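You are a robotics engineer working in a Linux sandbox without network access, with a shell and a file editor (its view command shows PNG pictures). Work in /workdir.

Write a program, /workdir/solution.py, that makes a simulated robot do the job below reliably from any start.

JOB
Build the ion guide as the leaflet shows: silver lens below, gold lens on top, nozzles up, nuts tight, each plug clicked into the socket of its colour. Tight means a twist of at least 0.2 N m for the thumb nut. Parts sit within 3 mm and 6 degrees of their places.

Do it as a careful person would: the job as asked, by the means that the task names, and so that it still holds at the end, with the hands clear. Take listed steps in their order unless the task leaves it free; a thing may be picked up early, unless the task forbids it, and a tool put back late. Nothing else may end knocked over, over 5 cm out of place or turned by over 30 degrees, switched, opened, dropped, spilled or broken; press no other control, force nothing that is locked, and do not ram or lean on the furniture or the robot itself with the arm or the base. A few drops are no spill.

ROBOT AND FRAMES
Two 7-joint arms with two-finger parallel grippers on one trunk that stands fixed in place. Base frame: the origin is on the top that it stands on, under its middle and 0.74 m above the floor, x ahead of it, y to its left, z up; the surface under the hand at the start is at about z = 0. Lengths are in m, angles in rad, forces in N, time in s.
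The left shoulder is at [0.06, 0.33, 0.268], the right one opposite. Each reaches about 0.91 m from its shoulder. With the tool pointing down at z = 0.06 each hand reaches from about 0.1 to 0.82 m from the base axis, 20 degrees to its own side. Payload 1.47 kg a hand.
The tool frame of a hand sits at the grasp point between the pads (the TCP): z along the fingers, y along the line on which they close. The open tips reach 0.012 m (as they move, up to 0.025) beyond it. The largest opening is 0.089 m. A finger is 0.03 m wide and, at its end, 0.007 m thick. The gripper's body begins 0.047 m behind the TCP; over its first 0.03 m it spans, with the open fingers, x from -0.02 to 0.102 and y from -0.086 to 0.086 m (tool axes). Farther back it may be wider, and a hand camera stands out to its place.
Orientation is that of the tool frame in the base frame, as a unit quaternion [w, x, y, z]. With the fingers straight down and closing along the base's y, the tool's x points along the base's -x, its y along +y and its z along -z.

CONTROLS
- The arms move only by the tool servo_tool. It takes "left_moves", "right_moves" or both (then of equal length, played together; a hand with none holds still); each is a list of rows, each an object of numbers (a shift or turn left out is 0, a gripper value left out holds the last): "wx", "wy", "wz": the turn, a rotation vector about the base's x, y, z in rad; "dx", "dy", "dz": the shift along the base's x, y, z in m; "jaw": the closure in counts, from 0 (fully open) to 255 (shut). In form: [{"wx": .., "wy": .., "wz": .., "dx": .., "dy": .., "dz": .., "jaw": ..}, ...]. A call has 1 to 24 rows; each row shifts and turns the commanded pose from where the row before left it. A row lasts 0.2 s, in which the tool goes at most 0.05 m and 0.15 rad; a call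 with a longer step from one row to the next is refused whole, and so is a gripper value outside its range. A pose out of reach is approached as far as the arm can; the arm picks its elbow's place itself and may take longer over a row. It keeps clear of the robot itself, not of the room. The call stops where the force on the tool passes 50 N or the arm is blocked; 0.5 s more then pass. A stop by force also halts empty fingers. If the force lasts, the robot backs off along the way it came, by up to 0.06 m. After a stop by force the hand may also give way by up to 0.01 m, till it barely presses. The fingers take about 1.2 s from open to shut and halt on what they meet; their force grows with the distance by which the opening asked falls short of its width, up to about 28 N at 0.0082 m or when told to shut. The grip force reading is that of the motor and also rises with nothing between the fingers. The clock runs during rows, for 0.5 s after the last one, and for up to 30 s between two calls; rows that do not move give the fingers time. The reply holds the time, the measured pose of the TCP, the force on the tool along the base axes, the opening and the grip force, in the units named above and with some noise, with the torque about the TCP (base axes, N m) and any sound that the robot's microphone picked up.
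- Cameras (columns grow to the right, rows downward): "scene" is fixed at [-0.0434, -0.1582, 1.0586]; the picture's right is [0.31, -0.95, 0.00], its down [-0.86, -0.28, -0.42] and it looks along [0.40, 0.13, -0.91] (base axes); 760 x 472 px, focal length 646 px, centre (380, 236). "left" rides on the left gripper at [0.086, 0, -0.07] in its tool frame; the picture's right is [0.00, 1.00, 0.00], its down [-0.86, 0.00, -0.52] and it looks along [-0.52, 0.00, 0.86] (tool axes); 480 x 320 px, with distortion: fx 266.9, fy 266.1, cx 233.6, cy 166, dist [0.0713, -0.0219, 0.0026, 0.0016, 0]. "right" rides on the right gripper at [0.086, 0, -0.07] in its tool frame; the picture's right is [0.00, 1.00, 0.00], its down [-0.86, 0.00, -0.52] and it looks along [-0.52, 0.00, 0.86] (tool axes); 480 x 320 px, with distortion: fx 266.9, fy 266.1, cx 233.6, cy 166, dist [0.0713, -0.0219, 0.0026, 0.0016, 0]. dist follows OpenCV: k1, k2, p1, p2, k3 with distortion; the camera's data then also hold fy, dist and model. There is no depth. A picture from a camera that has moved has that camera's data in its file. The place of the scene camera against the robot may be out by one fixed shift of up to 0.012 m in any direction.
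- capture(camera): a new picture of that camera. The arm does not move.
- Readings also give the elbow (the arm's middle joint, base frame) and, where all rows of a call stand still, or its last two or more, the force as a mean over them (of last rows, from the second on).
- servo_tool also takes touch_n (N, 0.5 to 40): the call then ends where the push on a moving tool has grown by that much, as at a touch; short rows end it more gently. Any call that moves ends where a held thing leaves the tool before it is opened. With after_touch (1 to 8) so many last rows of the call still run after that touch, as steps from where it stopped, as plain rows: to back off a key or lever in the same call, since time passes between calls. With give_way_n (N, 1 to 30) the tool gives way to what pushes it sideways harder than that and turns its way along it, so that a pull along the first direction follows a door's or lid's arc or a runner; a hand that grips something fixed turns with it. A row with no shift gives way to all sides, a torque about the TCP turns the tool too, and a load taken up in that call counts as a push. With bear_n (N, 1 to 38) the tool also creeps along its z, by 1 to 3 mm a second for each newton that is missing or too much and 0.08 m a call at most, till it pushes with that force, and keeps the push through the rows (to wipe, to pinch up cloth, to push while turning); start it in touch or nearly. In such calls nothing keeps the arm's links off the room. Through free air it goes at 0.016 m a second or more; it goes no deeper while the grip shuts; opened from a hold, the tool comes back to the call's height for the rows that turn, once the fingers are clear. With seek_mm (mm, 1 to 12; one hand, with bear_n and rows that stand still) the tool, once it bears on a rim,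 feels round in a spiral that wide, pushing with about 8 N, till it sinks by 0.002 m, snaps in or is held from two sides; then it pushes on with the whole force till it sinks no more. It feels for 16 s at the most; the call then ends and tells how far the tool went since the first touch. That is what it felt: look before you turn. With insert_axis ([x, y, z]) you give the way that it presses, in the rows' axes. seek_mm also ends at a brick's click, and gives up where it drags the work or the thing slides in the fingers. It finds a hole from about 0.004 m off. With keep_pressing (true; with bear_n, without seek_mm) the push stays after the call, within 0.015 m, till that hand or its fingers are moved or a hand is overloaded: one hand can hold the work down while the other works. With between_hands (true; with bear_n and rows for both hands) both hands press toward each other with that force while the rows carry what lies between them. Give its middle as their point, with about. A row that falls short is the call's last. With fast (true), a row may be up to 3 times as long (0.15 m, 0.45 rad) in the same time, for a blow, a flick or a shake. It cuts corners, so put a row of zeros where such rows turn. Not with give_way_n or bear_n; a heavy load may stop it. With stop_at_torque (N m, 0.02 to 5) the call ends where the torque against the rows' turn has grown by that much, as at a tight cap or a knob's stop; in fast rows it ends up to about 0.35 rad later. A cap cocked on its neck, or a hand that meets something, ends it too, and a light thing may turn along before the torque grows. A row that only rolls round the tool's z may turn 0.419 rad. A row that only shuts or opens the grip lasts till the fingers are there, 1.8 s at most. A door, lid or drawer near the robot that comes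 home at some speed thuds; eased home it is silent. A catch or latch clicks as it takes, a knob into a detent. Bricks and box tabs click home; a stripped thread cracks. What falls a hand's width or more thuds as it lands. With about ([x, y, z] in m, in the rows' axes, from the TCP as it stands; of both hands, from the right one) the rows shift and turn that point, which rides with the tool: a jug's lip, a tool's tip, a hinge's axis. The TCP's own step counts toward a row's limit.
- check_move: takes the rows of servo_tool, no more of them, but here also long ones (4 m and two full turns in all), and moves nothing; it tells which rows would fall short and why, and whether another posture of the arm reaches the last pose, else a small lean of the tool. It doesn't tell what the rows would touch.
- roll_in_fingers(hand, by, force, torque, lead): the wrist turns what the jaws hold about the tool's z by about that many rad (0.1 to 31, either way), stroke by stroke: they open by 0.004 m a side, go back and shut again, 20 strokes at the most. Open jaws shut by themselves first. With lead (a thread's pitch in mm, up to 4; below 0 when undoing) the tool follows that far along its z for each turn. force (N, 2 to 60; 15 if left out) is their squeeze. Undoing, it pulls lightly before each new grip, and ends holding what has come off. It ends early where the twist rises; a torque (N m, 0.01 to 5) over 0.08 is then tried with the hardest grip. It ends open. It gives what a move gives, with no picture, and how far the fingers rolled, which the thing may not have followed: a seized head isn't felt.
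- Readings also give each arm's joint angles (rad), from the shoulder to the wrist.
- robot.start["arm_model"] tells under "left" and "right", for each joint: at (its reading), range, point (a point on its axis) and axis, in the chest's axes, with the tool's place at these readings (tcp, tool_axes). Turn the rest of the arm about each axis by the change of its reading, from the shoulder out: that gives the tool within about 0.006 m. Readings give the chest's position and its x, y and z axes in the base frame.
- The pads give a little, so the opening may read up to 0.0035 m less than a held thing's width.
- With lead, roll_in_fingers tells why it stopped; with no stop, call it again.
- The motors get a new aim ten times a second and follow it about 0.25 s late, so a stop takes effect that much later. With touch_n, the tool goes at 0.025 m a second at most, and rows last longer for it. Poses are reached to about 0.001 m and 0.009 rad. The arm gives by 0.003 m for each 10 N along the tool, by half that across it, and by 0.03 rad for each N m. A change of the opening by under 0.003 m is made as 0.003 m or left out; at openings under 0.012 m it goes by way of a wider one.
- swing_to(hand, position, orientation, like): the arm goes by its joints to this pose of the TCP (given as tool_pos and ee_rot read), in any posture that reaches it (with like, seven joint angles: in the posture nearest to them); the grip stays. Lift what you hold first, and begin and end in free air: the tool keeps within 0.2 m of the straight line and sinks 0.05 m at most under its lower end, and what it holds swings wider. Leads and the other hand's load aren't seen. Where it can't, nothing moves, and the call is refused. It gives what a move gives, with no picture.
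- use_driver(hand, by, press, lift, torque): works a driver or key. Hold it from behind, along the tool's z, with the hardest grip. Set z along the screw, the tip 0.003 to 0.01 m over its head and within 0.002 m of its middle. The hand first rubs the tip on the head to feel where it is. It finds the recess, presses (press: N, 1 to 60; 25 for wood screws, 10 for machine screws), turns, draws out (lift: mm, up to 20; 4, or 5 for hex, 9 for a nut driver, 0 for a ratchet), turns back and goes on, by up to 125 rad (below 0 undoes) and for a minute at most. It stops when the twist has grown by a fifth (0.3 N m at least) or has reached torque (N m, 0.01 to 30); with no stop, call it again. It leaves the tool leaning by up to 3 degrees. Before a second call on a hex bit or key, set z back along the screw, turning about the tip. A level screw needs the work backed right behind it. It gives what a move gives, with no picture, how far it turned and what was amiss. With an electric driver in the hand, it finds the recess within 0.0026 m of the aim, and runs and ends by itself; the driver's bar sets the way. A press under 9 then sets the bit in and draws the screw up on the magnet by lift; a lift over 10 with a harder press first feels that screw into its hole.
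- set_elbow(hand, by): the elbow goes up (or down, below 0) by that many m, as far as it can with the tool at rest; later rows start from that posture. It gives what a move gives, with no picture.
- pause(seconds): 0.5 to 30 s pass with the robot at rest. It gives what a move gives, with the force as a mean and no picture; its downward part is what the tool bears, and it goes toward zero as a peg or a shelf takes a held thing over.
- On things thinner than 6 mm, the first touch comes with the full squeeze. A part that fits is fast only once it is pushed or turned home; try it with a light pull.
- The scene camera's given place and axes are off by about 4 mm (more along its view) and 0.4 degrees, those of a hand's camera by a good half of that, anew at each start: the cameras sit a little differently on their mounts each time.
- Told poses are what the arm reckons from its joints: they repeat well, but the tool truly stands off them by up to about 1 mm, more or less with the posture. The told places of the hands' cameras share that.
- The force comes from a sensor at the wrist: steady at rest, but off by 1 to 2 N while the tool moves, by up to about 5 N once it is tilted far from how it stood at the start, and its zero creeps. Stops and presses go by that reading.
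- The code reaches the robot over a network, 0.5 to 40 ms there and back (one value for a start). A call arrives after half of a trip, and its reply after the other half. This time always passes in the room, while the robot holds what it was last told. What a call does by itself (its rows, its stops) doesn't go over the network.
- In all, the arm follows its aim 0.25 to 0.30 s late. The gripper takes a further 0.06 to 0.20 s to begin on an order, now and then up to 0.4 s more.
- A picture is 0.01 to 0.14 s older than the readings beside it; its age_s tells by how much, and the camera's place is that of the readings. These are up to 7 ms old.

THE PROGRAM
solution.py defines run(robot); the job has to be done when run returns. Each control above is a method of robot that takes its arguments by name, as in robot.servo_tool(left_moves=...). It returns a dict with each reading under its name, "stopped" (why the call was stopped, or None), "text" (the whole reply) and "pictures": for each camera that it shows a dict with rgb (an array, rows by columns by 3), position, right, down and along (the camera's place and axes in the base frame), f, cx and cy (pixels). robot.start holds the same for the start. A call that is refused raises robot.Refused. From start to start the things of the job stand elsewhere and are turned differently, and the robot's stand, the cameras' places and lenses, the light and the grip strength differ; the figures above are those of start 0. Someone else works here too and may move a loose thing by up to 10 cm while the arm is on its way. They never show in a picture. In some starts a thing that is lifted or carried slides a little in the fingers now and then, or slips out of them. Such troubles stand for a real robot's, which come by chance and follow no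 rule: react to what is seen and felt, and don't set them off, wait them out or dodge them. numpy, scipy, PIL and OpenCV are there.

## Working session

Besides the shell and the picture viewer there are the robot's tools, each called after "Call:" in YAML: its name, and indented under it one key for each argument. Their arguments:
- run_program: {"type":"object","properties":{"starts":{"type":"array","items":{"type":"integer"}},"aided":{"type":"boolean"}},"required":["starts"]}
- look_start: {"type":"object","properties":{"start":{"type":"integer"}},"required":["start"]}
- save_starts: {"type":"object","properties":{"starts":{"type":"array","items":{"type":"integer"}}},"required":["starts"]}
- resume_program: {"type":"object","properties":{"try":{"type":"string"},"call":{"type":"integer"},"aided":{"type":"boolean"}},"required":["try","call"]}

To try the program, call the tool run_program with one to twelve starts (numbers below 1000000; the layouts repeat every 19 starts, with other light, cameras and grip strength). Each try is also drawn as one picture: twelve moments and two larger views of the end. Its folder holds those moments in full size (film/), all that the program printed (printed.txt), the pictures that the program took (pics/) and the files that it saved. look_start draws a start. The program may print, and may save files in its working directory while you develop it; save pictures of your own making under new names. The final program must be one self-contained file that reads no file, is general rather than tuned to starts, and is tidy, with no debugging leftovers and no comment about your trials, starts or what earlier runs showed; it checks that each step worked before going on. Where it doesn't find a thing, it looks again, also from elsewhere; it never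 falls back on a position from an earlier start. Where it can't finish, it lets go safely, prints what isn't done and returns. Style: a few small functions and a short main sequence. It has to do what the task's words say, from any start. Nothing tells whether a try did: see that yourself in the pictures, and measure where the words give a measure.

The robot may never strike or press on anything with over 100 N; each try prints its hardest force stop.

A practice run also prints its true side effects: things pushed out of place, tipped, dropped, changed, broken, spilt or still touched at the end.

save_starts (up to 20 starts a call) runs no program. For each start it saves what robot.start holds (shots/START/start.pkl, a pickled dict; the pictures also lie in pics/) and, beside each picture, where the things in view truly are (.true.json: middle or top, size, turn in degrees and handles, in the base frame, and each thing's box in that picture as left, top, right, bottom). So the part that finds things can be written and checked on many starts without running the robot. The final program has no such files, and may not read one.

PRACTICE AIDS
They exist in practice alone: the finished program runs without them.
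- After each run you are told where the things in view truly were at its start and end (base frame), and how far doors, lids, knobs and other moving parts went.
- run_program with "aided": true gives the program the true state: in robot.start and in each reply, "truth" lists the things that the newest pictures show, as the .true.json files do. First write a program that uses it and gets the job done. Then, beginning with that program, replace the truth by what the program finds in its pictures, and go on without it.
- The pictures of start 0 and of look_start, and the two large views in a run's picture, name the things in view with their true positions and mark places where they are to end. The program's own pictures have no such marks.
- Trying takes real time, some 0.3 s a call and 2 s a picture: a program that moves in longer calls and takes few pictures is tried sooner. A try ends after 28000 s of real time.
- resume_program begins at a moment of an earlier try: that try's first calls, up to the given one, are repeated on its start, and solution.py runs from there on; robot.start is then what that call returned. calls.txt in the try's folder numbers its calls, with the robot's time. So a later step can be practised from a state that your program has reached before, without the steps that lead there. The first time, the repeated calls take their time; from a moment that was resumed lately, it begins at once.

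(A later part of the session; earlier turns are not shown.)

```bash
cd /workdir && cat src/c_vision.py src/d_arm.py
```

```text
# ---------------------------------------------------------------- pictures

def camera_pose(picture):
    axes = np.c_[picture["right"], picture["down"], picture["along"]]
    return frame(Rotation.from_matrix(axes).as_matrix(), picture["position"])


class View:
    """One picture, with the tool's pose, the camera's pose on it and the bodies (shape, pose) that may hide things."""

    def __init__(self, picture, tool, mount, blockers):
        self.tool, self.mount, self.blockers = tool, mount, blockers
        self.focal = np.array([picture["f"], picture.get("fy", picture["f"])])
        self.centre = np.array([picture["cx"], picture["cy"]])
        self.distortion = np.array(picture.get("dist", np.zeros(5)), float)
        self.rgb = np.asarray(picture["rgb"], np.float32)
        self.size = np.array(self.rgb.shape[1::-1])
        self.smooth = cv2.GaussianBlur(self.rgb, (0, 0), 0.6)
        logs = np.log(self.smooth + 4)
        self.tones = np.dstack([logs.mean(-1), logs[..., 0] - logs[..., 1], logs[..., 1] - logs[..., 2]])

    @property
    def camera(self):
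        return self.tool @ self.mount

    def balance(self, tint):
        """Makes the tones relative to the table's, whose tint in this camera is given."""
        self.tones -= tint
        bare = length(self.tones[..., 1:]) < 0.03
        if bare.any():
            self.tones[..., 0] -= np.percentile(self.tones[..., 0][bare], 60)

    def behind(self, bodies):
        view = copy.copy(self)
        view.blockers = [*self.blockers, *bodies]
        return view

    def painted(self, paint):
        return cv2.inRange(self.tones, *np.array(PAINTS[paint])).astype(np.float32) / 255

    def project(self, points):
        """The pixels of points given in the camera's frame."""
        x, y = np.moveaxis(points[..., :2] / np.maximum(points[..., 2:], 1e-3), -1, 0)
        k1, k2, p1, p2 = self.distortion[:4]
        r = np.minimum(x * x + y * y, 1.5)
        g = 1 + r * (k1 + r * k2)
        bent = [x * g + 2 * p1 * x * y + p2 * (r + 2 * x * x), y * g + p1 * (r + 2 * y * y) + 2 * p2 * x * y]
        return np.stack(bent, -1) * self.focal + self.centre

    def pixels(self, points):
        return self.project(apply(inverse(self.camera), points))

    def sees(self, points, bodies=()):
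        pixels = self.pixels(points)
        seen = ((pixels > 4) & (pixels < self.size - 5)).all(-1)
        for shape, pose in [*self.blockers, *bodies]:
            back = inverse(pose)
            seen[seen] = ~shape.hides(apply(back, self.camera[:3, 3]), apply(back, points[seen]))
        return seen

    def outline(self, shape, pose):
        """The edge points of a shape that are in view, their pixels and the edges' normals in the picture."""
        points, tangents = shape.edges(apply(inverse(pose), self.camera[:3, 3]))
        seen = self.sees(apply(pose, points), [(shape, pose)])
        points, tangents = points[seen], tangents[seen]
        pixels = self.pixels(apply(pose, points))
        run = self.pixels(apply(pose, points + 1e-4 * tangents)) - pixels
        return points, pixels, run[:, ::-1] * [1, -1] / (length(run)[:, None] + 1e-12)

    def match(self, shape, pose, reach):
        """Looks across each edge of a shape, by up to reach pixels, for the edge in the picture."""
        points, pixels, normals = self.outline(shape, pose)
        if not len(points):
            return points, pixels, normals, np.zeros(0)
        steps = np.arange(-reach - 1, reach + 1.1, 0.5)
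        lines = pixels[:, None] + steps[:, None] * normals[:, None]
        profile = sample(self.smooth, lines, cv2.INTER_CUBIC)
        slope, steps = length(profile[:, 2:] - profile[:, :-2]), steps[1:-1]
        before, here, after = slope[:, :-2], slope[:, 1:-1], slope[:, 2:]
        merit = np.where((here >= before) & (here > after), np.sqrt(here) / (1 + (steps[1:-1] / reach) ** 2), 0)
        pick = np.arange(len(points)), merit.argmax(1)
        before, here, after = before[pick], here[pick], after[pick]
        offset = steps[1:-1][pick[1]] + 0.25 * (before - after) / np.minimum(before - 2 * here + after, -1e-6)
        strength = np.where(merit[pick] > 0, np.clip((here - 4) / 12, 0, 1), 0)
        return points, pixels + np.clip(offset, -reach, reach)[:, None] * normals, normals, strength


def sample(image, pixels, mode=cv2.INTER_LINEAR):
    return cv2.remap(image, np.asarray(pixels, np.float32), None, mode, borderMode=cv2.BORDER_REPLICATE)


def align(shape, views, seen_from, doubt, reaches=(6, 3, 1.5, 1.5)):
    """Fits a shape's edges to pictures. seen_from(v, view) is the shape's pose in a view's camera for the
    parameters v, and doubt tells how far each may be from zero. Gives v and the share of edges found."""
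    v, doubt = np.zeros(len(doubt)), np.array(doubt)
    for reach in reaches:
        matches = [view.match(shape, view.camera @ seen_from(v, view), reach) for view in views]
        strength = np.concatenate([m[3] for m in matches])

        def misses(w):
            return np.concatenate([((view.project(apply(seen_from(w, view), points)) - pixels) * normals).sum(1)
                                   for view, (points, pixels, normals, _) in zip(views, matches)])

        slopes = np.stack([misses(v + 1e-5 * e) - misses(v) for e in np.eye(len(v))], 1) / 1e-5
        for _ in range(4):
            miss = misses(v)
            weighted = slopes.T * strength / (1 + (2 * miss / reach) ** 2) ** 2
            v = v - np.linalg.solve(weighted @ slopes + np.diag(doubt ** -2.0), weighted @ miss + v / doubt ** 2)
    return v, (strength * (np.abs(misses(v)) < 0.8)).sum() / max(len(strength), 12)


def refine(shape, pose, views, doubt):
    """The fitted pose of a shape; doubt is given for shifts along and turns about the base's axes."""
    about = shift(*apply(pose, shape.middle))
    rest = inverse(about) @ pose
    v, share = align(shape, views, lambda w, view: inverse(view.camera) @ about @ twist(w) @ rest, doubt)
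    return about @ twist(v) @ rest, share


def paint_share(kind, pose, views):
    """How much of a thing's paint shows where it should."""
    share = 1.0
    for paint, (spots, weight) in COLOURS[kind].items():
        points = apply(pose, spots)
        hits = np.concatenate([sample(v.painted(paint), v.pixels(points)[None])[0][v.sees(points)] for v in views])
        share *= 1 - weight + weight * (hits.sum() + 1) / (len(hits) + 1)
    return share


def table_tint(views):
    """The tones of the bare table in one camera's pictures."""
    points = grid(np.arange(0.12, 0.43, 0.02), np.arange(-0.5, 0.51, 0.02), 0).reshape(-1, 3)
    return np.median(np.vstack([sample(v.tones, v.pixels(points)[None])[0][v.sees(points)] for v in views]), 0)


def grid(xs, ys, z):
    return np.stack(np.broadcast_arrays(xs[None], ys[:, None], float(z)), -1)


# ---------------------------------------------------------------- finding things from above

TABLE_TOP, BACK_OF_TABLE = np.array([[-0.10, -0.68], [0.68, 0.68]]), np.array([[0.36, -0.6], [0.64, 0.6]])


def ground_maps(views, region, z, cell, paints, bodies):
    """Maps of a region of the level plane z, averaged over the views: edge directions, then each paint."""
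    step = round(0.012 / cell)
    xs, ys = (np.arange(low + (step - 1) / 2 * cell, high, step * cell) for low, high in region.T)
    points = grid(xs, ys, z)
    total = np.zeros((step * len(ys), step * len(xs), 3 + len(paints)), np.float32)
    for view in views:
        seen = view.sees(points.reshape(-1, 3), bodies).reshape(points.shape[:2])
        if not seen.any():
            continue
        x, y, w, h = cv2.boundingRect(cv2.dilate(seen.astype(np.uint8), None))
        size, window = (step * w, step * h), np.s_[y:y + h, x:x + w]
        pixels = np.clip(view.pixels(points[window]), -500, 1500).astype(np.float32)
        flat = cv2.resize(sample(view.smooth, cv2.resize(pixels, None, fx=2 * step, fy=2 * step)), size)
        gx, gy = (cv2.Sobel(flat, -1, *order, scale=1 / 8) for order in ((1, 0), (0, 1)))
        xx, yy, xy = (cv2.transform(v, np.ones((1, 3))) for v in (gx * gx, gy * gy, gx * gy))
        layers = [np.ones_like(xx), (xx - yy) / (xx + yy + 50), 2 * xy / (xx + yy + 50)]
        layers += [sample(view.painted(paint), cv2.resize(pixels, size)) for paint in paints]
        weight = cv2.resize(seen[window].astype(np.float32), size) ** 2
        total[step * y:step * (y + h), step * x:step * (x + w)] += np.dstack(layers) * weight[..., None]
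    return np.moveaxis(total[..., 1:] / np.maximum(total[..., :1], 0.9), -1, 0)


def overlap(spectrum, points, values, cell):
    """For every place on a map, the mean product of the map and a pattern of points put there."""
    pattern = np.zeros(spectrum.shape, np.complex64)
    column, row = np.round(points[:, :2] / cell).astype(int).T
    np.add.at(pattern, (row, column), values / len(points))
    return np.maximum(fft.ifft2(spectrum * fft.fft2(pattern).conj()).real, 0)


def score_map(kind, rest, views, region, bodies):
    """How well a thing's outline and colours fit at each place of a region, at its best turn there."""
    pose, z, angles = rest
    shape = SHAPES[kind]
    cell = 0.0015 if shape.radius < 0.03 else 0.003
    along, across, *paints = ground_maps(views, region, z, cell, COLOURS[kind], bodies)
    size = [fft.next_fast_len(n + int(shape.radius / cell)) for n in along.shape]
    edges, *paints = (fft.fft2(layer, size) for layer in [along + 1j * across, *paints])
    points, tangents = shape.edges(apply(inverse(pose), [0, 0, 10]))
    points, tangents = apply(pose, points), tangents @ pose[:3, :3].T
    keep = (points[:, 2] > z - 0.001) & (points[:, 2] < z + 0.011) & (np.abs(tangents[:, 2]) < 0.9)
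    direction = np.arctan2(tangents[keep, 1], tangents[keep, 0])
    best, best_angle = np.zeros((2, *size), np.float32)
    for angle in angles:
        score = overlap(edges, apply(spin(angle), points[keep]), -np.exp(2j * (direction + angle)), cell)
        for paint, (spots, weight) in zip(paints, COLOURS[kind].values()):
            score *= 1 - weight + weight * overlap(paint, apply(spin(angle) @ pose, spots), 1.0, cell)
        best_angle[score > best] = angle
        np.maximum(best, score, out=best)
    return best[:along.shape[0], :along.shape[1]], best_angle, cell


def candidates(kind, rest, views, bodies, most):
    """The likeliest poses of a thing that rests in a certain way, as (score, pose)."""
    region = BACK_OF_TABLE if kind == "leaflet" else TABLE_TOP
    scores, angles, cell = score_map(kind, rest, views, region, bodies)
    rows, columns = np.indices(scores.shape)
    for _ in range(most):
        row, column = np.unravel_index(scores.argmax(), scores.shape)
        place = region[0] + cell * np.array([column, row])
        yield float(scores[row, column]), shift(*place) @ spin(angles[row, column]) @ rest[0]
        scores[np.hypot(rows - row, columns - column) * cell < min(0.8 * SHAPES[kind].radius, 0.04)] = 0


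# ---------------------------------------------------------------- the arms

DOWN, NOWHERE = pitch(np.pi), shift(z=-10)
WIDE_OPEN = 0.0885
TRAVEL_HEIGHT = 0.28


class Failure(Exception):
    """The job can't be finished."""


class Setback(Exception):
    """A step did not work; it may be tried again."""


class Blocked(Setback):
    """An arm can't take the way that was chosen for it."""


class Missing(Setback):
    """A thing is not where it should be."""

    def __init__(self, thing):
        super().__init__(f"the {thing.kind} is not where it should be")
        self.thing = thing


def pointing(place, yaw, tilt=0.0):
    """A tool pose: the fingers point down, turned by yaw and then tilted about the line on which they close."""
    return shift(*place) @ spin(yaw) @ pitch(tilt) @ DOWN


def rows_through(poses, stride):
    """Servo rows, none longer than the stride, along straight lines through some poses."""
    rows = []
    for start, end in zip(poses, poses[1:]):
        step = np.r_[end[:3, 3] - start[:3, 3], turn_between(start, end)]
        count = int(max(length(step[:3]) / stride, length(step[3:]) / 0.14)) + 1
        rows += [dict(zip(("dx", "dy", "dz", "wx", "wy", "wz"), (step / count).tolist()))] * count
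    return rows


class Arm:
    """One arm: its kinematics, the pose that it was last sent to, its readings and its camera."""

    def __init__(self, robot, side):
        self.robot, self.side, self.sign = robot, side, 1 if side == "left" else -1
        model = robot.start["arm_model"][side]
        chest = frame(np.transpose(robot.start["chest axes"]), robot.start["chest position"])
        self.zero, self.limits = np.array(model["at"]), np.array(model["range"]) + [0.06, -0.06]
        self.pivots, self.axes = apply(chest, model["point"]), np.array(model["axis"]) @ chest[:3, :3].T
        self.tool = chest @ frame(Rotation.from_matrix(np.transpose(model["tool_axes"])).as_matrix(), model["tcp"])
        self.note(robot.start)
        self.aim, self.mount = self.pose, inverse(self.pose) @ camera_pose(robot.start["pictures"][side])
        self.parking = self.lookout(45, 0.3)
        self.parked_links = self.links(self.posture(self.parking)[None])
        self.tint, self.calibrated, self.sounds = None, False, []
        self.load, self.grip, self.way_out = None, None, None

    def note(self, reply):
        w, *xyz = reply[f"{self.side}_ee_rot"]
        self.pose = frame(Rotation.from_quat([*xyz, w]).as_matrix(), reply[f"{self.side}_tool_pos"])
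        self.joints = np.array(reply[f"{self.side}_joint angles"])
        self.opening = reply[f"{self.side}_opening"]
        self.report, self.stopped = reply.get("text") or "", reply.get("stopped")

    def forward(self, joints):
        """Tool poses, joint places and joint axes for rows of joint angles."""
        pose, pivots, axes = np.tile(np.eye(4), (len(joints), 1, 1)), [], []
        for pivot, axis, angles in zip(self.pivots, self.axes, (joints - self.zero).T):
            pivots.append(pose[:, :3, :3] @ pivot + pose[:, :3, 3])
            axes.append(pose[:, :3, :3] @ axis)
            step = np.tile(np.eye(4), (len(joints), 1, 1))
            step[:, :3, :3] = Rotation.from_rotvec(np.outer(angles, axis)).as_matrix()
            step[:, :3, 3] = pivot - step[:, :3, :3] @ pivot
            pose = pose @ step
        return pose @ self.tool, np.stack(pivots, 1), np.stack(axes, 1)

    def solve(self, targets, joints, free_roll=False):
        """Joint angles near the given ones for each target pose, and how freely the arm moves there (0: no reach)."""
        for _ in range(40 if free_roll else 15):
            poses, pivots, axes = self.forward(joints)
            turn = Rotation.from_matrix(targets[:, :3, :3] @ poses[:, :3, :3].transpose(0, 2, 1)).as_rotvec()
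            error = np.c_[targets[:, :3, 3] - poses[:, :3, 3], 0.3 * turn]
            slopes = np.concatenate([np.cross(axes, poses[:, None, :3, 3] - pivots), 0.3 * axes], 2)
            square = slopes.transpose(0, 2, 1) @ slopes
            if length(error).max() < 0.0005:
                break
            step = (slopes @ np.linalg.solve(square + 2e-4 * np.eye(6), error[..., None]))[..., 0]
            joints = joints + step * 0.4 / np.maximum(np.abs(step).max(1, keepdims=True), 0.4)
            joints[:, :6] = np.clip(joints[:, :6], *self.limits[:6].T)
        if free_roll:
            joints[:, 6] = wrap(joints[:, 6])
        reached = (length(error) < 0.001) & (np.abs(joints[:, 6]) < self.limits[6, 1] - 0.1)
        return joints, reached * np.sqrt(np.abs(np.linalg.eigvalsh(square)[:, 0]))

    def seeds(self, targets, swivels):
        """Postures to start from: the arm faces the wrist's place, with its elbow up or swung aside."""
        wrists = targets[:, :3, 3] - 0.25 * targets[:, :3, 2] - self.pivots[0]
        facings = np.sign(self.axes[0, 2]) * np.arctan2(wrists[:, 1], wrists[:, 0])
        return np.array([[facing + swivel, 0.6 * abs(swivel) - 0.2, -swivel, 1.9, 0, 1.2, 0]
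                         for facing, swivel in zip(facings, swivels)])

    def posture(self, target):
        return self.solve(target[None], self.seeds(target[None], [0]), free_roll=True)[0][0]

    def descents(self, tops, bottoms, swivels):
        """The postures along each line from a top to a bottom pose, and the least ease of motion on it."""
        steps = [self.solve(tops, self.seeds(tops, swivels), free_roll=True)]
        for share in (1 / 3, 2 / 3, 1):
            steps.append(self.solve(tops + share * (bottoms - tops), steps[-1][0]))
        postures, ease = zip(*steps)
        return np.stack(postures, 1), np.min(ease, 0)

    def lookout(self, bearing, radius, tilt=0.0, turn=0.0):
        """A pose high over the table, at a bearing (degrees, outward from straight ahead) from the arm's foot."""
        bearing = self.sign * np.radians(bearing)
        place = self.pivots[0, :2] + radius * np.array([np.cos(bearing), np.sin(bearing)])
        return pointing([*place, 0.33], bearing + self.sign * turn + np.pi, tilt)

    def links(self, joints):
        """Points along the middle of the arm from the shoulder to the wrist, for rows of joint angles."""
        pivots = self.forward(joints)[1][:, [1, 3, 4, 5]]
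        share = np.linspace(0.2, 1, 5)[:, None, None, None]
        return (pivots[:, :-1] + share * np.diff(pivots, axis=1)).reshape(-1, 3)

    def command(self, control, **arguments):
        reply = getattr(self.robot, control)(**arguments)
        self.note(reply)
        self.sounds.append(str(reply.get("heard")))
        if self.load and ("left the tool" in self.report or self.opening < self.grip.width - 0.005):
            part, self.load, self.aim = self.load, None, self.pose
            part.lose()
            raise Missing(part)

    def is_at(self, pose):
        return length(self.pose[:3, 3] - pose[:3, 3]) < 0.003 and length(turn_between(self.pose, pose)) < 0.04

    def move(self, *targets, stride=0.045, **options):
        """Takes the tool along straight lines through the poses; tells whether it went all the way."""
        rows = rows_through([self.aim, *targets], stride)
        for first in range(0, len(rows), 24):
            self.command("servo_tool", **{f"{self.side}_moves": rows[first:first + 24]}, **options)
            if self.stopped:
                break
        arrived = not self.stopped and self.is_at(targets[-1])
        on_line = shift(z=self.pose[2, 3] - targets[-1][2, 3]) @ targets[-1]
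        self.aim = targets[-1] if arrived else on_line if self.is_at(on_line) else self.pose
        return arrived

    def go(self, *targets, **options):
        if not self.move(*targets, **options):
            raise Blocked(f"the {self.side} hand did not get through")

    def could_go(self, *targets):
        reply = self.robot.check_move(**{f"{self.side}_moves": rows_through([self.aim, *targets], 1.0)})
        return f"{self.side} hand would fall short" not in reply

    def lower(self, depth, force, speed=0.025):
        """Goes straight down until it feels a push; tells how far it came."""
        start = self.aim[2, 3]
        self.move(shift(z=-depth) @ self.aim, stride=0.045 if speed >= 0.025 else 0.2 * speed, touch_n=force)
        return start - self.pose[2, 3]

    def swing(self, target, joints=None):
        x, y, z, w = Rotation.from_matrix(target[:3, :3]).as_quat().tolist()
        try:
            self.command("swing_to", hand=self.side, position=target[:3, 3].tolist(), orientation=[w, x, y, z],
                         like=(self.posture(target) if joints is None else joints).tolist())
        except self.robot.Refused:
            return False
        self.aim = target if self.is_at(target) else self.pose
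        return self.is_at(target)

    def set_jaws(self, opening):
        closure = int(np.clip(round((WIDE_OPEN - opening) / 0.000346), 0, 255))
        self.command("servo_tool", **{f"{self.side}_moves": [{"jaw": closure}]})

    def look(self):
        self.command("pause", seconds=0.5)
        picture = self.robot.capture(camera=self.side)["pictures"][self.side]
        blockers = [(ROBOT_FEET, UPRIGHT), (fingers(round(1000 * self.opening)), self.pose)]
        view = View(picture, self.pose, self.mount, blockers)
        if self.tint is not None:
            view.balance(self.tint)
        return view
```

```bash
cd /workdir && cat src/e_bench.py src/f_plan.py
```

```text
# ---------------------------------------------------------------- what stands where

class Thing:
    """A thing on the table; its pose is kept relative to the thing or hand that carries it, if any."""

    def __init__(self, kind, pose=NOWHERE, carrier=None):
        self.kind, self.shape, self.mounted, self.last_seen = kind, SHAPES[kind], False, None
        self.put(pose, carrier)

    def put(self, pose, carrier=None):
        self.carrier, self.offset = carrier, inverse(carrier.pose) @ pose if carrier else pose

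    @property
    def pose(self):
        return self.carrier.pose @ self.offset if self.carrier else self.offset

    @property
    def lost(self):
        return self.pose[2, 3] < -1

    @property
    def strayed(self):
        return self.last_seen is not None

    def lose(self):
        if not self.lost:
            self.last_seen = self.pose
            self.put(NOWHERE)

    @contextlib.contextmanager
    def supposed_at(self, pose):
        kept = self.carrier, self.offset
        self.put(pose)
        try:
            yield
        finally:
            self.carrier, self.offset = kept


class Bench:
    """The two arms, the things on the table, and the ways that turned out to be blocked."""

    def __init__(self, robot):
        self.arms = [Arm(robot, side) for side in ("left", "right")]
        self.things, self.dead_ends, self.last_way = [Thing(kind) for kind in STOCK], [], None
        self.flange, self.rack = self.all("flange")[0], self.all("rack")[0]
        self.things += [Thing("rod", self.rack.pose @ slot, self.rack) for slot in RACK_SLOTS]

    def other(self, arm):
        return self.arms[arm is self.arms[0]]

    def all(self, kind, mounted=False):
        return [thing for thing in self.things if thing.kind == kind and thing.mounted == mounted]

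    def bodies(self, *left_out):
        """The robot's feet, then all that stands on the table, as (shape, pose)."""
        standing = (thing for thing in self.things if thing not in left_out and thing.carrier not in self.arms)
        return [(ROBOT_FEET, UPRIGHT), *((thing.shape, thing.pose) for thing in standing if not thing.lost)]

    def free_slots(self, rod):
        feet = [other.pose[:3, 3] for other in self.all("rod") if other is not rod]
        slots = [self.rack.pose @ slot for slot in RACK_SLOTS]
        return [slot for slot in slots if all(length(slot[:3, 3] - foot) > 0.02 for foot in feet)]

    def is_dead_end(self, arm, tool):
        return any(arm is way.arm and length(tool[:3, 3] - way.tool[:3, 3]) < 0.04
                   and length(turn_between(tool, way.tool)) < 0.5 for way in self.dead_ends)

    def travel(self, arm, target, joints=None):
        """Swings an arm to a pose high over the table, with the other arm out of its way."""
        other = self.other(arm)
        if not other.is_at(other.parking):
            other.swing(other.parking)
        if not (arm.swing(target, joints) or arm.swing(arm.parking) and arm.swing(target, joints)):
            raise Blocked(f"the {arm.side} arm found no way")


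# ---------------------------------------------------------------- choosing how to hold and where to reach

# A part's width, the height on its axis where the pads close, how far the fingertips may reach below that,
# the hand's best and greatest tilt at the part's seat, and the number of turns that leave the part the same.
Hold = collections.namedtuple("Hold", "width height depths best_tilt most_tilt symmetry")
LENS_HOLD = Hold(0.050, 0.002, (0.006, 0.0025), 0.0, 0.1, 2)
PLUG_HOLD = Hold(0.014, 0.022, (0.0058,), -0.6, 0.85, 24)
HOLDS = {
    "silver lens": LENS_HOLD, "gold lens": LENS_HOLD, "red plug": PLUG_HOLD, "blue plug": PLUG_HOLD,
    "yoke": Hold(0.050, 0.005, (0.004,), 0.0, 0.1, 2),
    "spacer": Hold(0.017, 0.006, (0.005,), 0.8, 0.85, 24),
    "rod": Hold(0.008, 0.104, (0.004,), 0.0, 0.2, 24),
    "nut": Hold(0.027, 0.014, (0.008,), 0.0, 0.85, 24),
}
TILTS = (0.0, 0.3, -0.3, 0.6, -0.6, 0.8, -0.8, 0.97, -0.97)
SPARE_OPENING, RELEASE_OPENING, HOVER = 0.014, 0.008, 0.05
SHOULDERS = Shape([post(140, 200, 340, 60, y) for y in (-330, 330)])
PILLARS = [((0.06, 0.33), 0.2), ((0.06, -0.33), 0.2), ((-0.02, 0.0), 0.14)]

# The tool's pose in the part's frame, the width that is held, and whether the part can be mounted that way.
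Grip = collections.namedtuple("Grip", "cost pose width fits_seat")
# One way to come down on a part: the part's pose, and the tool's pose at the bottom and at the top of the way.
Reach = collections.namedtuple("Reach", "cost arm grip pose tool top joints")


def holding_points(part):
    """Where a part can be held: (whether that is only a makeshift, point, turn of the hand, width, depths)."""
    hold, lies = HOLDS[part.kind], abs(part.pose[2, 2]) < 0.95
    point, yaws = np.array([0, 0, hold.height]), (0, np.pi)[:1 + lies]
    if part.kind == "rod" and abs(part.pose[2, 2]) < 0.7:
        return [(True, [0, 0, 0.075], yaw, 0.016, (0.007,)) for yaw in yaws]
    points = [(False, point, yaw, hold.width, hold.depths) for yaw in yaws]
    if hold.symmetry == 2:
        points += [(True, point + [x, 0, 0], 0, hold.width, hold.depths) for x in (-0.028, 0.028)]
    elif abs(part.pose[2, 2]) < 0.1:
        points += [(True, part.shape.middle, yaw + np.pi / 2, 2 * part.shape.extent[2], hold.depths) for yaw in yaws]
    return points


def grips(part):
    """The grips that can take a part as it rests; a tilted pad has its lowest corner under the point that is held."""
    hold, across = HOLDS[part.kind], part.pose[:3, 1]
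    ahead = np.cross(across, [0, 0, 1]) / length(across[:2])
    level = frame(np.c_[ahead, across, np.cross(ahead, across)])
    for makeshift, point, yaw, width, depths in holding_points(part):
        for tilt, depth in itertools.product(TILTS, depths):
            side, corner = np.copysign(0.015, tilt), max(1 - abs(tilt) / 0.8, 0) ** 2
            pose = (inverse(part.pose) @ shift(*apply(part.pose, point)) @ level @ spin(yaw)
                    @ pointing([side * corner, 0, -depth], 0, tilt) @ shift(side, 0, -fingertip(width)))
            seat_tilt = np.arctan2(pose[2, 0], -pose[2, 2])
            fits_seat = not makeshift and abs(seat_tilt) < hold.most_tilt
            cost = 1.5 * abs(seat_tilt - hold.best_tilt) if fits_seat else 1 + makeshift + abs(tilt)
            yield Grip(cost + 2 * depths.index(depth), pose, width, fits_seat)


def alike(kind, pose, grip):
    """The poses in which a part looks the same and can be held from above with level jaws."""
    poses = np.array([pose @ spin(angle) for angle in turns(HOLDS[kind].symmetry)])
    slope = np.abs(poses[:, 2, 1])
    return poses[((poses @ grip.pose)[:, 2, 2] < -0.5) & (slope < slope.min() + 0.1)]


def hand_gap(tool, openings, bodies):
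    """The room that is left round the hand in a pose; below zero it does not fit there."""
    jaws = [fingers(round(1000 * opening)) for opening in openings]
    lowest = [apply(tool, shape.skin)[:, 2].min() for shape in (HAND, *jaws)]
    if lowest[0] < 0.004 or min(lowest) < -0.001:
        return -1.0
    return min(clearance(HAND, tool, bodies) - 0.004, *(clearance(shape, tool, bodies) - 0.0006 for shape in jaws))


def crowding(tool):
    """Grows from 0 to 1 as the hand nears the robot's own feet."""
    return 1 - min(clearance(shape, tool, [(ROBOT_FEET, UPRIGHT)], 0.05) for shape in (HAND, fingers(60))) / 0.05


def tops_over(tools, height):
    """Where ways down to tool poses begin: straight above them, but well away from the robot's own pillars."""
    tops = tools.copy()
    tops[:, 2, 3] = height
    for pillar, berth in PILLARS:
        away = tops[:, :2, 3] - pillar
        tops[:, :2, 3] = pillar + away * np.maximum(berth / length(away), 1)[:, None]
    return tops


def way_is_free(bench, way, opening, postures, bodies):
    points, hover = way.arm.links(postures), shift(z=HOVER) @ way.tool
    return (points[:, 2].min() > 0.08 and length(points[:, None] - bench.other(way.arm).parked_links).min() > 0.15
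            and all(shape.distance(apply(inverse(pose), points)).min() > 0.065 for shape, pose in bodies[1:-1])
            and all(hand_gap(hover + share * (way.top - hover), [opening], bodies) > 0
                    for share in np.linspace(0, 1, 5)))


def reach(bench, arm, part, pose, grip, spare, slides=(0.0,)):
    """The best way for an arm to a part in a pose, or None. The hand opens by `spare` there;
    where it has no room, it may stop short by one of the slides."""
    bodies, poses = [*bench.bodies(part), (SHOULDERS, UPRIGHT)], alike(part.kind, pose, grip)
    if not len(poses):
        return None
    swivels, tools = np.repeat([0, -0.7, 0.7], len(poses)), np.tile(poses @ grip.pose, (3, 1, 1))
    tops = tops_over(tools, TRAVEL_HEIGHT + HOLDS[part.kind].height)
    postures, ease = arm.descents(tops, tools, swivels)
    costs, best = 0.1 / np.maximum(ease, 1e-3) + np.abs(swivels), None
    for i in np.argsort(costs)[:np.count_nonzero(ease > 0.04)]:
        if best and best.cost < costs[i] + 0.3:
            break
        for slide in slides:
            tool = shift(z=slide) @ tools[i]
            gap = hand_gap(tool, (grip.width, grip.width + spare), bodies)
            if gap > 0:
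                cost = costs[i] + 10 * slide + max(0, 1 - gap / 0.008) + 2 * crowding(tool)
                way = Reach(cost, arm, grip, poses[i % len(poses)], tool, tops[i], postures[i, 0])
                if (not (best and best.cost < cost) and not bench.is_dead_end(arm, tool)
                        and way_is_free(bench, way, grip.width + spare, postures[i], bodies)):
                    best = way
                break
    return best


def takings(bench, part, options):
    """The reaches that can take a part with one of the grips, the better grips first."""
    for grip, arm in itertools.product(sorted(options, key=lambda grip: grip.cost), bench.arms):
        take = reach(bench, arm, part, part.pose, grip, SPARE_OPENING)
        if take:
            yield take


def way_to_seat(bench, arm, part, grip, seat):
    """The best reach that brings a part, held in a grip, to its seat or far down the studs, or None."""
    slides = np.arange(0, max((STUD_TOP - 0.055 - seat[2, 3]) * (part.kind in ON_STUDS), 0.001), 0.008)
    return reach(bench, arm, part, seat, grip, RELEASE_OPENING, slides) if grip.fits_seat else None


def taking_for_seat(bench, part, seat):
    """The best reach that takes a part so that it can go straight to its seat, or None."""
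    best, best_cost = None, np.inf
    for take in takings(bench, part, [grip for grip in grips(part) if grip.fits_seat]):
        if best_cost < take.grip.cost + 2:
            break
        leave = way_to_seat(bench, take.arm, part, take.grip, seat)
        if leave and take.grip.cost + take.cost + leave.cost < best_cost:
            best, best_cost = take, take.grip.cost + take.cost + leave.cost
    return best


def free_spots(bench, part):
    """Resting poses for a part: in the rack, or on the bare table, the roomiest and easiest to reach first."""
    if part.kind == "rod":
        yield from bench.free_slots(part)
    points = grid(np.arange(0.14, 0.45, 0.02), np.arange(-0.5, 0.51, 0.02), 0.005).reshape(-1, 3)
    room = np.min([shape.distance(apply(inverse(pose), points)) for shape, pose in bench.bodies(part)], 0)
    merit = np.minimum(room - part.shape.radius, 0.06) - 0.1 * length(points - [0.3, 0, 0])
    for pillar, berth in PILLARS:
        merit -= 0.4 * np.maximum(berth + 0.05 - length(points[:, :2] - pillar), 0)
    for _ in range(8):
        best = merit.argmax()
        for rest, _, angles in RESTS[part.kind] * bool(room[best] > part.shape.radius + 0.005):
            if apply(rest, part.shape.skin)[:, 2].min() < 0.001:
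                yield from (shift(*points[best, :2]) @ spin(angle) @ rest for angle in angles[::len(angles) // 6 or 1])
        merit[length(points - points[best]) < 0.07] = -1


def ways_aside(bench, arm, part, grip, seat):
    """The reaches that set a part, held in a grip, on a free spot; with a seat, only spots that lead on to it."""
    for spot in free_spots(bench, part):
        leave = reach(bench, arm, part, spot, grip, RELEASE_OPENING)
        with part.supposed_at(spot):
            onward = leave if seat is None or not leave else taking_for_seat(bench, part, seat)
        if onward:
            yield leave._replace(cost=leave.cost + onward.cost + onward.grip.cost)


def cheapest(ways, among=8):
    return min(itertools.islice(ways, among), key=lambda way: way.cost, default=None)


def taking_for_detour(bench, part, seat):
    """A reach that takes a part so that it can be set down where it is better to take, or None."""
    takes = sorted(itertools.islice(takings(bench, part, grips(part)), 12), key=lambda take: take.cost + take.grip.cost)
    for goal, take in itertools.product((seat, None), takes):
        if any(ways_aside(bench, take.arm, part, take.grip, goal)):
            return take._replace(grip=take.grip._replace(fits_seat=False))
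    return None
```

```bash
cd /workdir && cat src/g_look.py src/h_skills.py src/i_main.py
```

```text
# ---------------------------------------------------------------- looking

# Bearing, distance, tilt and turn of a hand for each picture of a look over the table.
LOOKOUTS = [(90, 0.24, 0.05, 0), (38, 0.38, 0.3, 0), (-5, 0.43, 0.45, 0), (-38, 0.47, 0.45, 0),
            (-35, 0.28, 0.1, 0), (-68, 0.22, 0, 0), (-55, 0.27, 0.2, 1.0), (20, 0.27, 0.05, 0)]

# How far a pose may be off before a fit: shifts along and turns about x, y and z.
ON_TABLE = (0.004, 0.004, 0.0003, 0.002, 0.002, 0.1)
ASKEW = (0.004, 0.004, 0.006, 0.15, 0.15, 0.1)
FROM_ASIDE = (0.004, 0.004, 0.0015, 0.005, 0.005, 0.05)
ON_SEAT = (0.0004, 0.0004, 0.004, 0.01, 0.01, 0.01)
IN_FINGERS = (0.002, 0.0002, 0.0007, 0.003, 0.015, 0.003)


def measure(bench, thing, guess, views, doubt=ON_TABLE):
    """A thing's pose as the views show it, and how well its edges and its paint agree with them (0 to 1)."""
    with thing.supposed_at(guess):
        views = [view.behind(bench.bodies(thing)[1:]) for view in views]
    pose, share = refine(thing.shape, guess, views, doubt)
    return pose, share * paint_share(thing.kind, pose, views)


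def best_fit(bench, thing, guess, views):
    """Like measure, but tries a part with unlike ends both ways round, and one that has strayed also askew."""
    fits = [measure(bench, thing, guess, views)]
    if "plug" in thing.kind or thing.kind == "nut" and thing.strayed:
        pivot = shift(*thing.shape.solids[1, :3] if abs(guess[2, 2]) < 0.7 else thing.shape.middle)
        fits.append(measure(bench, thing, guess @ pivot @ UPSIDE_DOWN @ inverse(pivot), views))
    pose, quality = max(fits, key=lambda fit: fit[1])
    if thing.strayed and thing.kind in HOLDS and len(views) > 1:
        askew, askew_quality = measure(bench, thing, pose, views, ASKEW)
        if askew_quality > quality + 0.08:
            return askew, askew_quality
    return pose, quality


def measure_held(part, views):
    """Corrects where a part sits in the fingers; tells how well the views agree."""
    pads = shift(*apply(part.offset, [0, 0, HOLDS[part.kind].height]))
    rest = inverse(pads) @ part.offset
    v, share = align(part.shape, views, lambda w, view: inverse(view.mount) @ pads @ twist(w) @ rest,
                     IN_FINGERS, reaches=(10, 5, 2.5, 1.5))
    part.offset = pads @ twist(v) @ rest
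    return share


def survey(bench, arm, turn):
    views = []
    for bearing, radius, tilt, own_turn in LOOKOUTS:
        with contextlib.suppress(Blocked):
            bench.travel(arm, arm.lookout(bearing, radius, tilt, own_turn + turn))
            views.append(arm.look())
    if arm.tint is None:
        arm.tint = table_tint(views)
        for view in views:
            view.balance(arm.tint)
    return views


def best_views(views, thing, pose):
    points = apply(pose, thing.shape.skin[::5])
    merits = [view.sees(points).mean() / length(view.camera[:3, 3] - points.mean(0)) for view in views]
    return [views[i] for i in np.argsort(merits)[-3:]]


def guesses(bench, thing, views):
    """Poses in which a thing may be, as (how likely, pose)."""
    bodies = bench.bodies(thing)
    for rest in RESTS[thing.kind][:None if thing.strayed else 1]:
        for score, pose in candidates(thing.kind, rest, views, bodies[1:], 3 + len(bench.all(thing.kind))):
            taken = any(length((pose - place)[:2, 3]) < 0.012 for _, place in bodies)
            if thing.kind not in HOLDS or not taken and clearance(thing.shape, pose, bodies) > -0.006:
                yield score, pose
    if thing.strayed and thing.last_seen[2, 3] < STUD_TOP:
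        on_studs = thing.kind in ON_STUDS and length((thing.last_seen - bench.flange.pose)[:2, 3]) < 0.05
        for rise in np.arange(0, STUD_TOP - thing.last_seen[2, 3], 0.006 if on_studs else 1):
            yield 0.5, shift(z=rise) @ thing.last_seen
    if thing.strayed and thing.kind == "rod":
        for slot in bench.free_slots(thing):
            yield from ((0.5, pose) for pose in [slot, *(slot @ spin(angle) @ LEANING_IN_BORE for angle in turns(20))])


def locate(bench, thing, views):
    """Finds a thing in the views, unless they show that it has stayed where it was."""
    def fit(score, guess):
        pose, quality = best_fit(bench, thing, guess, best_views(views, thing, guess))
        return np.sqrt(score * quality), pose

    least = 0.15 if thing.lost else max(0.25, fit(1.0, thing.pose)[0])
    if least < 0.45:
        merit, pose = max((fit(*guess) for guess in guesses(bench, thing, views)), key=lambda f: f[0], default=(0, 0))
        if merit > least:
            thing.put(level_across(pose) if thing.kind in HOLDS and HOLDS[thing.kind].symmetry > 2 else pose)


def level_across(pose):
    """The pose of a round part, turned about its axis until its y is level."""
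    return pose @ spin(np.arctan2(pose[2, 1], pose[2, 0]))


def search(bench, views, wanted):
    """Looks over the table, from new places each time, until the wanted things are found."""
    for turn in (None, 0.0, 0.7, -0.7):
        for arm in bench.arms:
            if turn is not None and not arm.load:
                views += survey(bench, arm, turn)
        for thing in wanted if views else ():
            locate(bench, thing, views)
        if not any(thing.lost for thing in wanted):
            return
    raise Failure("not found: " + ", ".join(thing.kind for thing in wanted if thing.lost))


def calibrate(bench, arm):
    """Finds how a hand's camera truly sits, from pictures of the flange taken all round."""
    flange, views = bench.flange, []
    toward = flange.pose[:2, 3] - arm.pivots[0, :2]
    middle = [*(arm.pivots[0, :2] + toward * np.clip(length(toward), 0.28, 0.52) / length(toward)), 0.23]
    facing = np.arctan2(toward[1], toward[0]) + np.pi
    bench.travel(arm, shift(z=0.06) @ pointing(middle, facing - 2.36))
    for turn, aside, tilt in ((-2.36, 0, 0), (-0.79, 0, 0), (0, -0.06, 0), (0, 0, -0.4), (0, 0, 0.4),
                              (0.79, 0, 0), (1.57, 0.06, 0), (2.36, 0, 0)):
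        arm.move(pointing(middle, facing + turn) @ shift(0, aside, -0.05 * tilt) @ pitch(tilt) @ shift(0.12 * tilt))
        views.append(arm.look())
    arm.move(shift(z=0.06) @ arm.aim)
    v, share = align(flange.shape, views,
                     lambda w, view: inverse(view.camera @ twist(w[:6])) @ shift(*w[6:9]) @ flange.pose @ spin(w[9]),
                     [0.0025, 0.0025, 0.005, 0.004, 0.004, 0.004, 0.005, 0.005, 0.0002, 0.05], (10, 6, 4, 2.5, 1.5, 1.5))
    if share < 0.5:
        raise Missing(flange)
    arm.mount[:], arm.calibrated = arm.mount @ twist(v[:6]), True
    flange.put(shift(*v[6:9]) @ flange.pose @ spin(v[9]))


def get_to_know(bench):
    """Finds the flange, calibrates the cameras on it and finds everything else."""
    views = []
    search(bench, views, bench.things[:2])
    for arm in reversed(bench.arms):
        if not arm.calibrated:
            calibrate(bench, arm)
    search(bench, views, bench.things)
    return True


# ---------------------------------------------------------------- handling

# Where to try an entry (mm): first along the camera's line of sight, which it judges least well, then across it.
HOPS = [(0, 0), (1, 0), (-1, 0), (0, 0.8), (0, -0.8), (2, 0), (-2, 0), (1.2, 1.2), (-1.2, -1.2), (1.2, -1.2), (-1.2, 1.2)]
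PIN_LENGTH, BORE_LENGTH = 0.009, 0.012


def come_over(bench, way):
    arm, hover = way.arm, shift(z=HOVER) @ way.tool
    bench.last_way = way
    bench.travel(arm, way.top, way.joints)
    if not arm.could_go(hover, way.tool, hover, way.top):
        raise Blocked(f"the {arm.side} arm can't get down there")
    arm.way_out = way.top


def back_out(arm):
    """Goes straight up out of the work, and on to where the way down began."""
    top = arm.way_out
    if top is not None:
        slanted = length(top[:2, 3] - arm.aim[:2, 3]) > 0.02
        rise = np.clip(top[2, 3] - arm.aim[2, 3], 0, HOVER if slanted else 1)
        arm.move(shift(z=rise) @ arm.aim, *[top] * int(slanted))
        arm.way_out = None


def reach_round(bench, part, way):
    """Puts the open fingers round a part, after a close look at it."""
    arm = way.arm
    come_over(bench, way)
    arm.set_jaws(way.grip.width + SPARE_OPENING)
    arm.go(shift(z=HOVER) @ way.tool)
    pose, quality = best_fit(bench, part, way.pose, [arm.look()])
    if quality < 0.3:
        raise Missing(part)
    part.put(pose, part.carrier)
    if length(turn_between(pose, way.pose)) > 0.3:
        raise Setback(f"the {part.kind} lies otherwise than it seemed")
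    arm.go(shift(z=0.025) @ pose @ way.grip.pose)
    if arm.lower(0.025, 7) < 0.023:
        raise Setback(f"something is in the way of the {part.kind}")


def pick(bench, part, way):
    arm = way.arm
    reach_round(bench, part, way)
    arm.set_jaws(0)
    if abs(arm.opening - way.grip.width) > 0.003:
        raise Missing(part)
    held = inverse(way.grip.pose)
    held[[0, 2], 3] = (inverse(arm.pose) @ part.pose)[[0, 2], 3]
    arm.load, arm.grip, part.carrier, part.offset = part, way.grip, arm, held
    back_out(arm)


def release(arm, pose, carrier=None):
    """Lets go of the held part, which then has a given pose, and backs out."""
    part, arm.load = arm.load, None
    part.put(pose, carrier)
    arm.set_jaws(arm.opening + RELEASE_OPENING)
    back_out(arm)


def set_down(bench, way):
    """Sets the held part on the table or into the rack."""
    arm, in_rack = way.arm, way.arm.load.kind == "rod" and way.pose[2, 2] > 0.9
    come_over(bench, way)
    arm.go(shift(z=HOVER) @ way.tool)
    if in_rack:
        feel_in(bench, arm, bench.rack, shift(z=BORE_LENGTH) @ inverse(bench.rack.pose) @ way.pose)
    arm.lower(arm.aim[2, 3] - way.tool[2, 3] + 0.002, 6)
    release(arm, way.pose)


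def remeasure(bench, thing, views, held=None):
    views = [view.behind([(held.shape, view.tool @ held.offset)] if held else []) for view in views]
    pose, quality = measure(bench, thing, thing.pose, views, FROM_ASIDE)
    if quality < 0.3:
        raise Missing(thing)
    thing.put(pose, thing.carrier)


def sight(bench, arm, over):
    """Measures the flange and the held part from both sides of a pose over the studs."""
    views, part = [], arm.load
    for aside in (-0.04, 0.04):
        arm.go(over @ shift(y=aside))
        views.append(arm.look())
    if measure_held(part, views) < 0.2:
        raise Setback(f"the {part.kind} does not sit in the fingers as it should")
    remeasure(bench, bench.flange, views, part)
    arm.go(over)


def aside(tool, hop):
    across = tool[:3, 1]
    return shift(*0.001 * (hop[0] * np.cross(across, [0, 0, 1]) + hop[1] * across)) @ tool


def feel_in(bench, arm, anchor, entry):
    """Lowers the held part into its entry, a pose on the anchor; where it meets a rim, it tries a little aside."""
    part = arm.load
    for hop in HOPS:
        def hover():
            return aside(shift(z=0.004) @ anchor.pose @ entry @ inverse(part.offset), hop)

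        arm.go(hover())
        view = arm.look()
        measure_held(part, [view])
        if hop == HOPS[0] and part.kind not in ON_STUDS:
            remeasure(bench, anchor, [view], part)
        arm.go(hover())
        if arm.lower(0.010, 6, speed=0.01) > 0.008:
            return
        arm.go(shift(z=0.006) @ arm.aim)
    raise Setback(f"the {part.kind} does not go in")


def lead_down(arm, bottom):
    """Leads the held part down its studs or its hole until the tool is at a height; eases it past what it meets."""
    line = arm.aim
    for hop in HOPS[:5]:
        if hop != HOPS[0]:
            arm.go(aside(shift(z=arm.aim[2, 3] + 0.003 - line[2, 3]) @ line, hop))
        arm.lower(arm.aim[2, 3] - bottom + 0.002, 10)
        if arm.pose[2, 3] < bottom + 0.003:
            return
    raise Setback(f"the {arm.load.kind} does not go down")


def click_in(arm, bottom):
    arm.sounds.clear()
    for force in (28, 38):
        arm.lower(arm.aim[2, 3] - bottom + 0.014, force, speed=0.01)
        if any("snap" in sound or "click" in sound for sound in arm.sounds):
            return
    raise Setback(f"the {arm.load.kind} does not click in")


def inspect(bench, arm, part):
    """Looks at a part that was just mounted, slantwise from above."""
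    across = arm.aim[:3, 1]
    arm.move(pointing([*part.pose[:2, 3], TRAVEL_HEIGHT], np.arctan2(-across[0], across[1])) @ shift(0.06))
    views = [arm.look()]
    remeasure(bench, bench.flange, views)
    pose, quality = measure(bench, part, part.pose, views, ON_SEAT)
    if quality < 0.2 or abs(pose[2, 3] - part.pose[2, 3]) > 0.004:
        raise Missing(part)


def mount(bench, way, anchor):
    """Brings the held part to its seat, as far down as the hand has room, and lets go."""
    arm, part = way.arm, way.arm.load
    seat, height = inverse(anchor.pose) @ way.pose, way.pose[2, 3]
    seated = way.pose @ way.grip.pose
    come_over(bench, way)
    sight(bench, arm, shift(z=STUD_TOP + 0.015 - height) @ seated)
    feel_in(bench, arm, anchor, shift(z=STUD_TOP - height if part.kind in ON_STUDS else PIN_LENGTH) @ seat)
    bottom = (anchor.pose @ seat @ inverse(part.offset) + way.tool - seated)[2, 3]
    (click_in if "plug" in part.kind else lead_down)(arm, bottom)
    release(arm, anchor.pose @ seat, anchor)
    inspect(bench, arm, part)


def tighten(bench, nut):
    """Screws a nut down until its twist has risen."""
    way = cheapest(takings(bench, nut, [next(grips(nut))]))
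    if not way:
        raise Setback("a nut can't be reached")
    arm = way.arm
    reach_round(bench, nut, way)
    for _ in range(5):
        arm.command("roll_in_fingers", hand=arm.side, by=20, lead=1.0, torque=0.35)
        nut.put(shift(z=arm.pose[2, 3] - arm.aim[2, 3]) @ nut.pose, nut.carrier)
        arm.aim = arm.pose
        if "twist" in arm.report:
            break
    back_out(arm)
    inspect(bench, arm, nut)
    return True


# ---------------------------------------------------------------- the job

def at(x, y, z):
    return shift(x / 1000, y / 1000, z / 1000)


# The leaflet's steps: a part, the thing that takes it, and its seat on that thing (mm).
STEPS = [
    ("red plug", "flange", at(-SOCKET_X, SOCKET_Y, 19)), ("blue plug", "flange", at(SOCKET_X, SOCKET_Y, 19)),
    ("silver lens", "flange", at(0, 0, 18)),
    *(("spacer", "flange", at(x, 0, 22)) for x in (-STUD_X, STUD_X)),
    ("yoke", "flange", at(0, 0, 34)),
    *(("rod", "yoke", at(x, y, 1)) for x, y in ROD_HOLES),
    ("yoke", "flange", at(0, 0, 134)),
    *(("spacer", "flange", at(x, 0, 144)) for x in (-STUD_X, STUD_X)),
    ("gold lens", "flange", at(0, 0, 156)),
    *(("nut", "flange", at(x, 0, 168)) for x in (-STUD_X, STUD_X)),
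]
ATTEMPTS = 16


def fetch(bench, kind, seat):
    """Picks up a part of a kind, if possible so that it can go straight to its seat; gives the arm that holds it."""
    parts = sorted(bench.all(kind), key=lambda part: not part.strayed)
    for plan, part in itertools.product((taking_for_seat, taking_for_detour), parts):
        way = plan(bench, part, seat)
        if way:
            pick(bench, part, way)
            return way.arm
    bench.dead_ends.clear()
    raise Setback(f"no {kind} can be reached")


def install(bench, kind, anchor_kind, seat):
    """Moves a part of a kind to its seat, or to where it is better to take; tells whether the seat is filled."""
    anchor = bench.all(anchor_kind, mounted=anchor_kind != "flange")[0]
    goal = anchor.pose @ seat
    for part in bench.all(kind):
        if length((part.pose - goal)[:3, 3]) < 0.003:
            part.put(part.pose, anchor)
            part.mounted = True
            return True
    arm = next((arm for arm in bench.arms if arm.load), None) or fetch(bench, kind, goal)
    holding = bench, arm, arm.load, arm.grip
    if way := way_to_seat(*holding, goal):
        mount(bench, way, anchor)
    elif way := cheapest(ways_aside(*holding, goal)) or cheapest(ways_aside(*holding, None)):
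        set_down(bench, way)
    else:
        raise Failure(f"there is no place for the {kind}")
    return False


def recover(bench, setback):
    """Gets the hands clear, notes what not to try again, and looks for what has gone astray."""
    missing = isinstance(setback, Missing)
    if bench.last_way and not (missing and setback.thing.lost):
        bench.dead_ends.append(bench.last_way)
    if missing:
        (bench.flange if setback.thing.mounted else setback.thing).lose()
    for arm in bench.arms:
        if arm.load and not missing and not isinstance(setback, Blocked):
            arm.grip = arm.grip._replace(fits_seat=False)
        elif not arm.load and arm.way_out is not None:
            arm.set_jaws(min(arm.opening + RELEASE_OPENING, WIDE_OPEN))
        back_out(arm)
    loose = [thing for thing in bench.things if not thing.mounted and thing.carrier not in bench.arms]
    if any(thing.strayed and thing.lost for thing in loose):
        search(bench, [], loose)


def persist(bench, task, *arguments):
    """Works at a task until it tells that it is done."""
    setback = None
    bench.dead_ends.clear()
    for _ in range(ATTEMPTS):
        try:
            if setback:
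                recover(bench, setback)
            if task(bench, *arguments):
                return
            setback = None
        except Setback as error:
            setback = error
    raise Failure(str(setback or "too many attempts"))


def leave_off(bench):
    """Sets down what is still held and takes the hands clear."""
    for arm in bench.arms:
        with contextlib.suppress(Setback):
            back_out(arm)
            if arm.load and (way := cheapest(ways_aside(bench, arm, arm.load, arm.grip, None))):
                set_down(bench, way)
        arm.swing(arm.parking)


def run(robot):
    bench = Bench(robot)
    for arm in bench.arms:
        arm.move(shift(z=0.34 - arm.aim[2, 3]) @ arm.aim)
    try:
        persist(bench, get_to_know)
        for step in STEPS:
            persist(bench, install, *step)
        for nut in bench.all("nut", mounted=True):
            persist(bench, tighten, nut)
    except Failure as failure:
        loose = [thing.kind for thing in bench.things if thing.kind in HOLDS and not thing.mounted]
        print(f"Not finished: {failure}. Not mounted: {', '.join(loose) or 'nothing'}. The nuts are not both tight.")
    leave_off(bench)
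```

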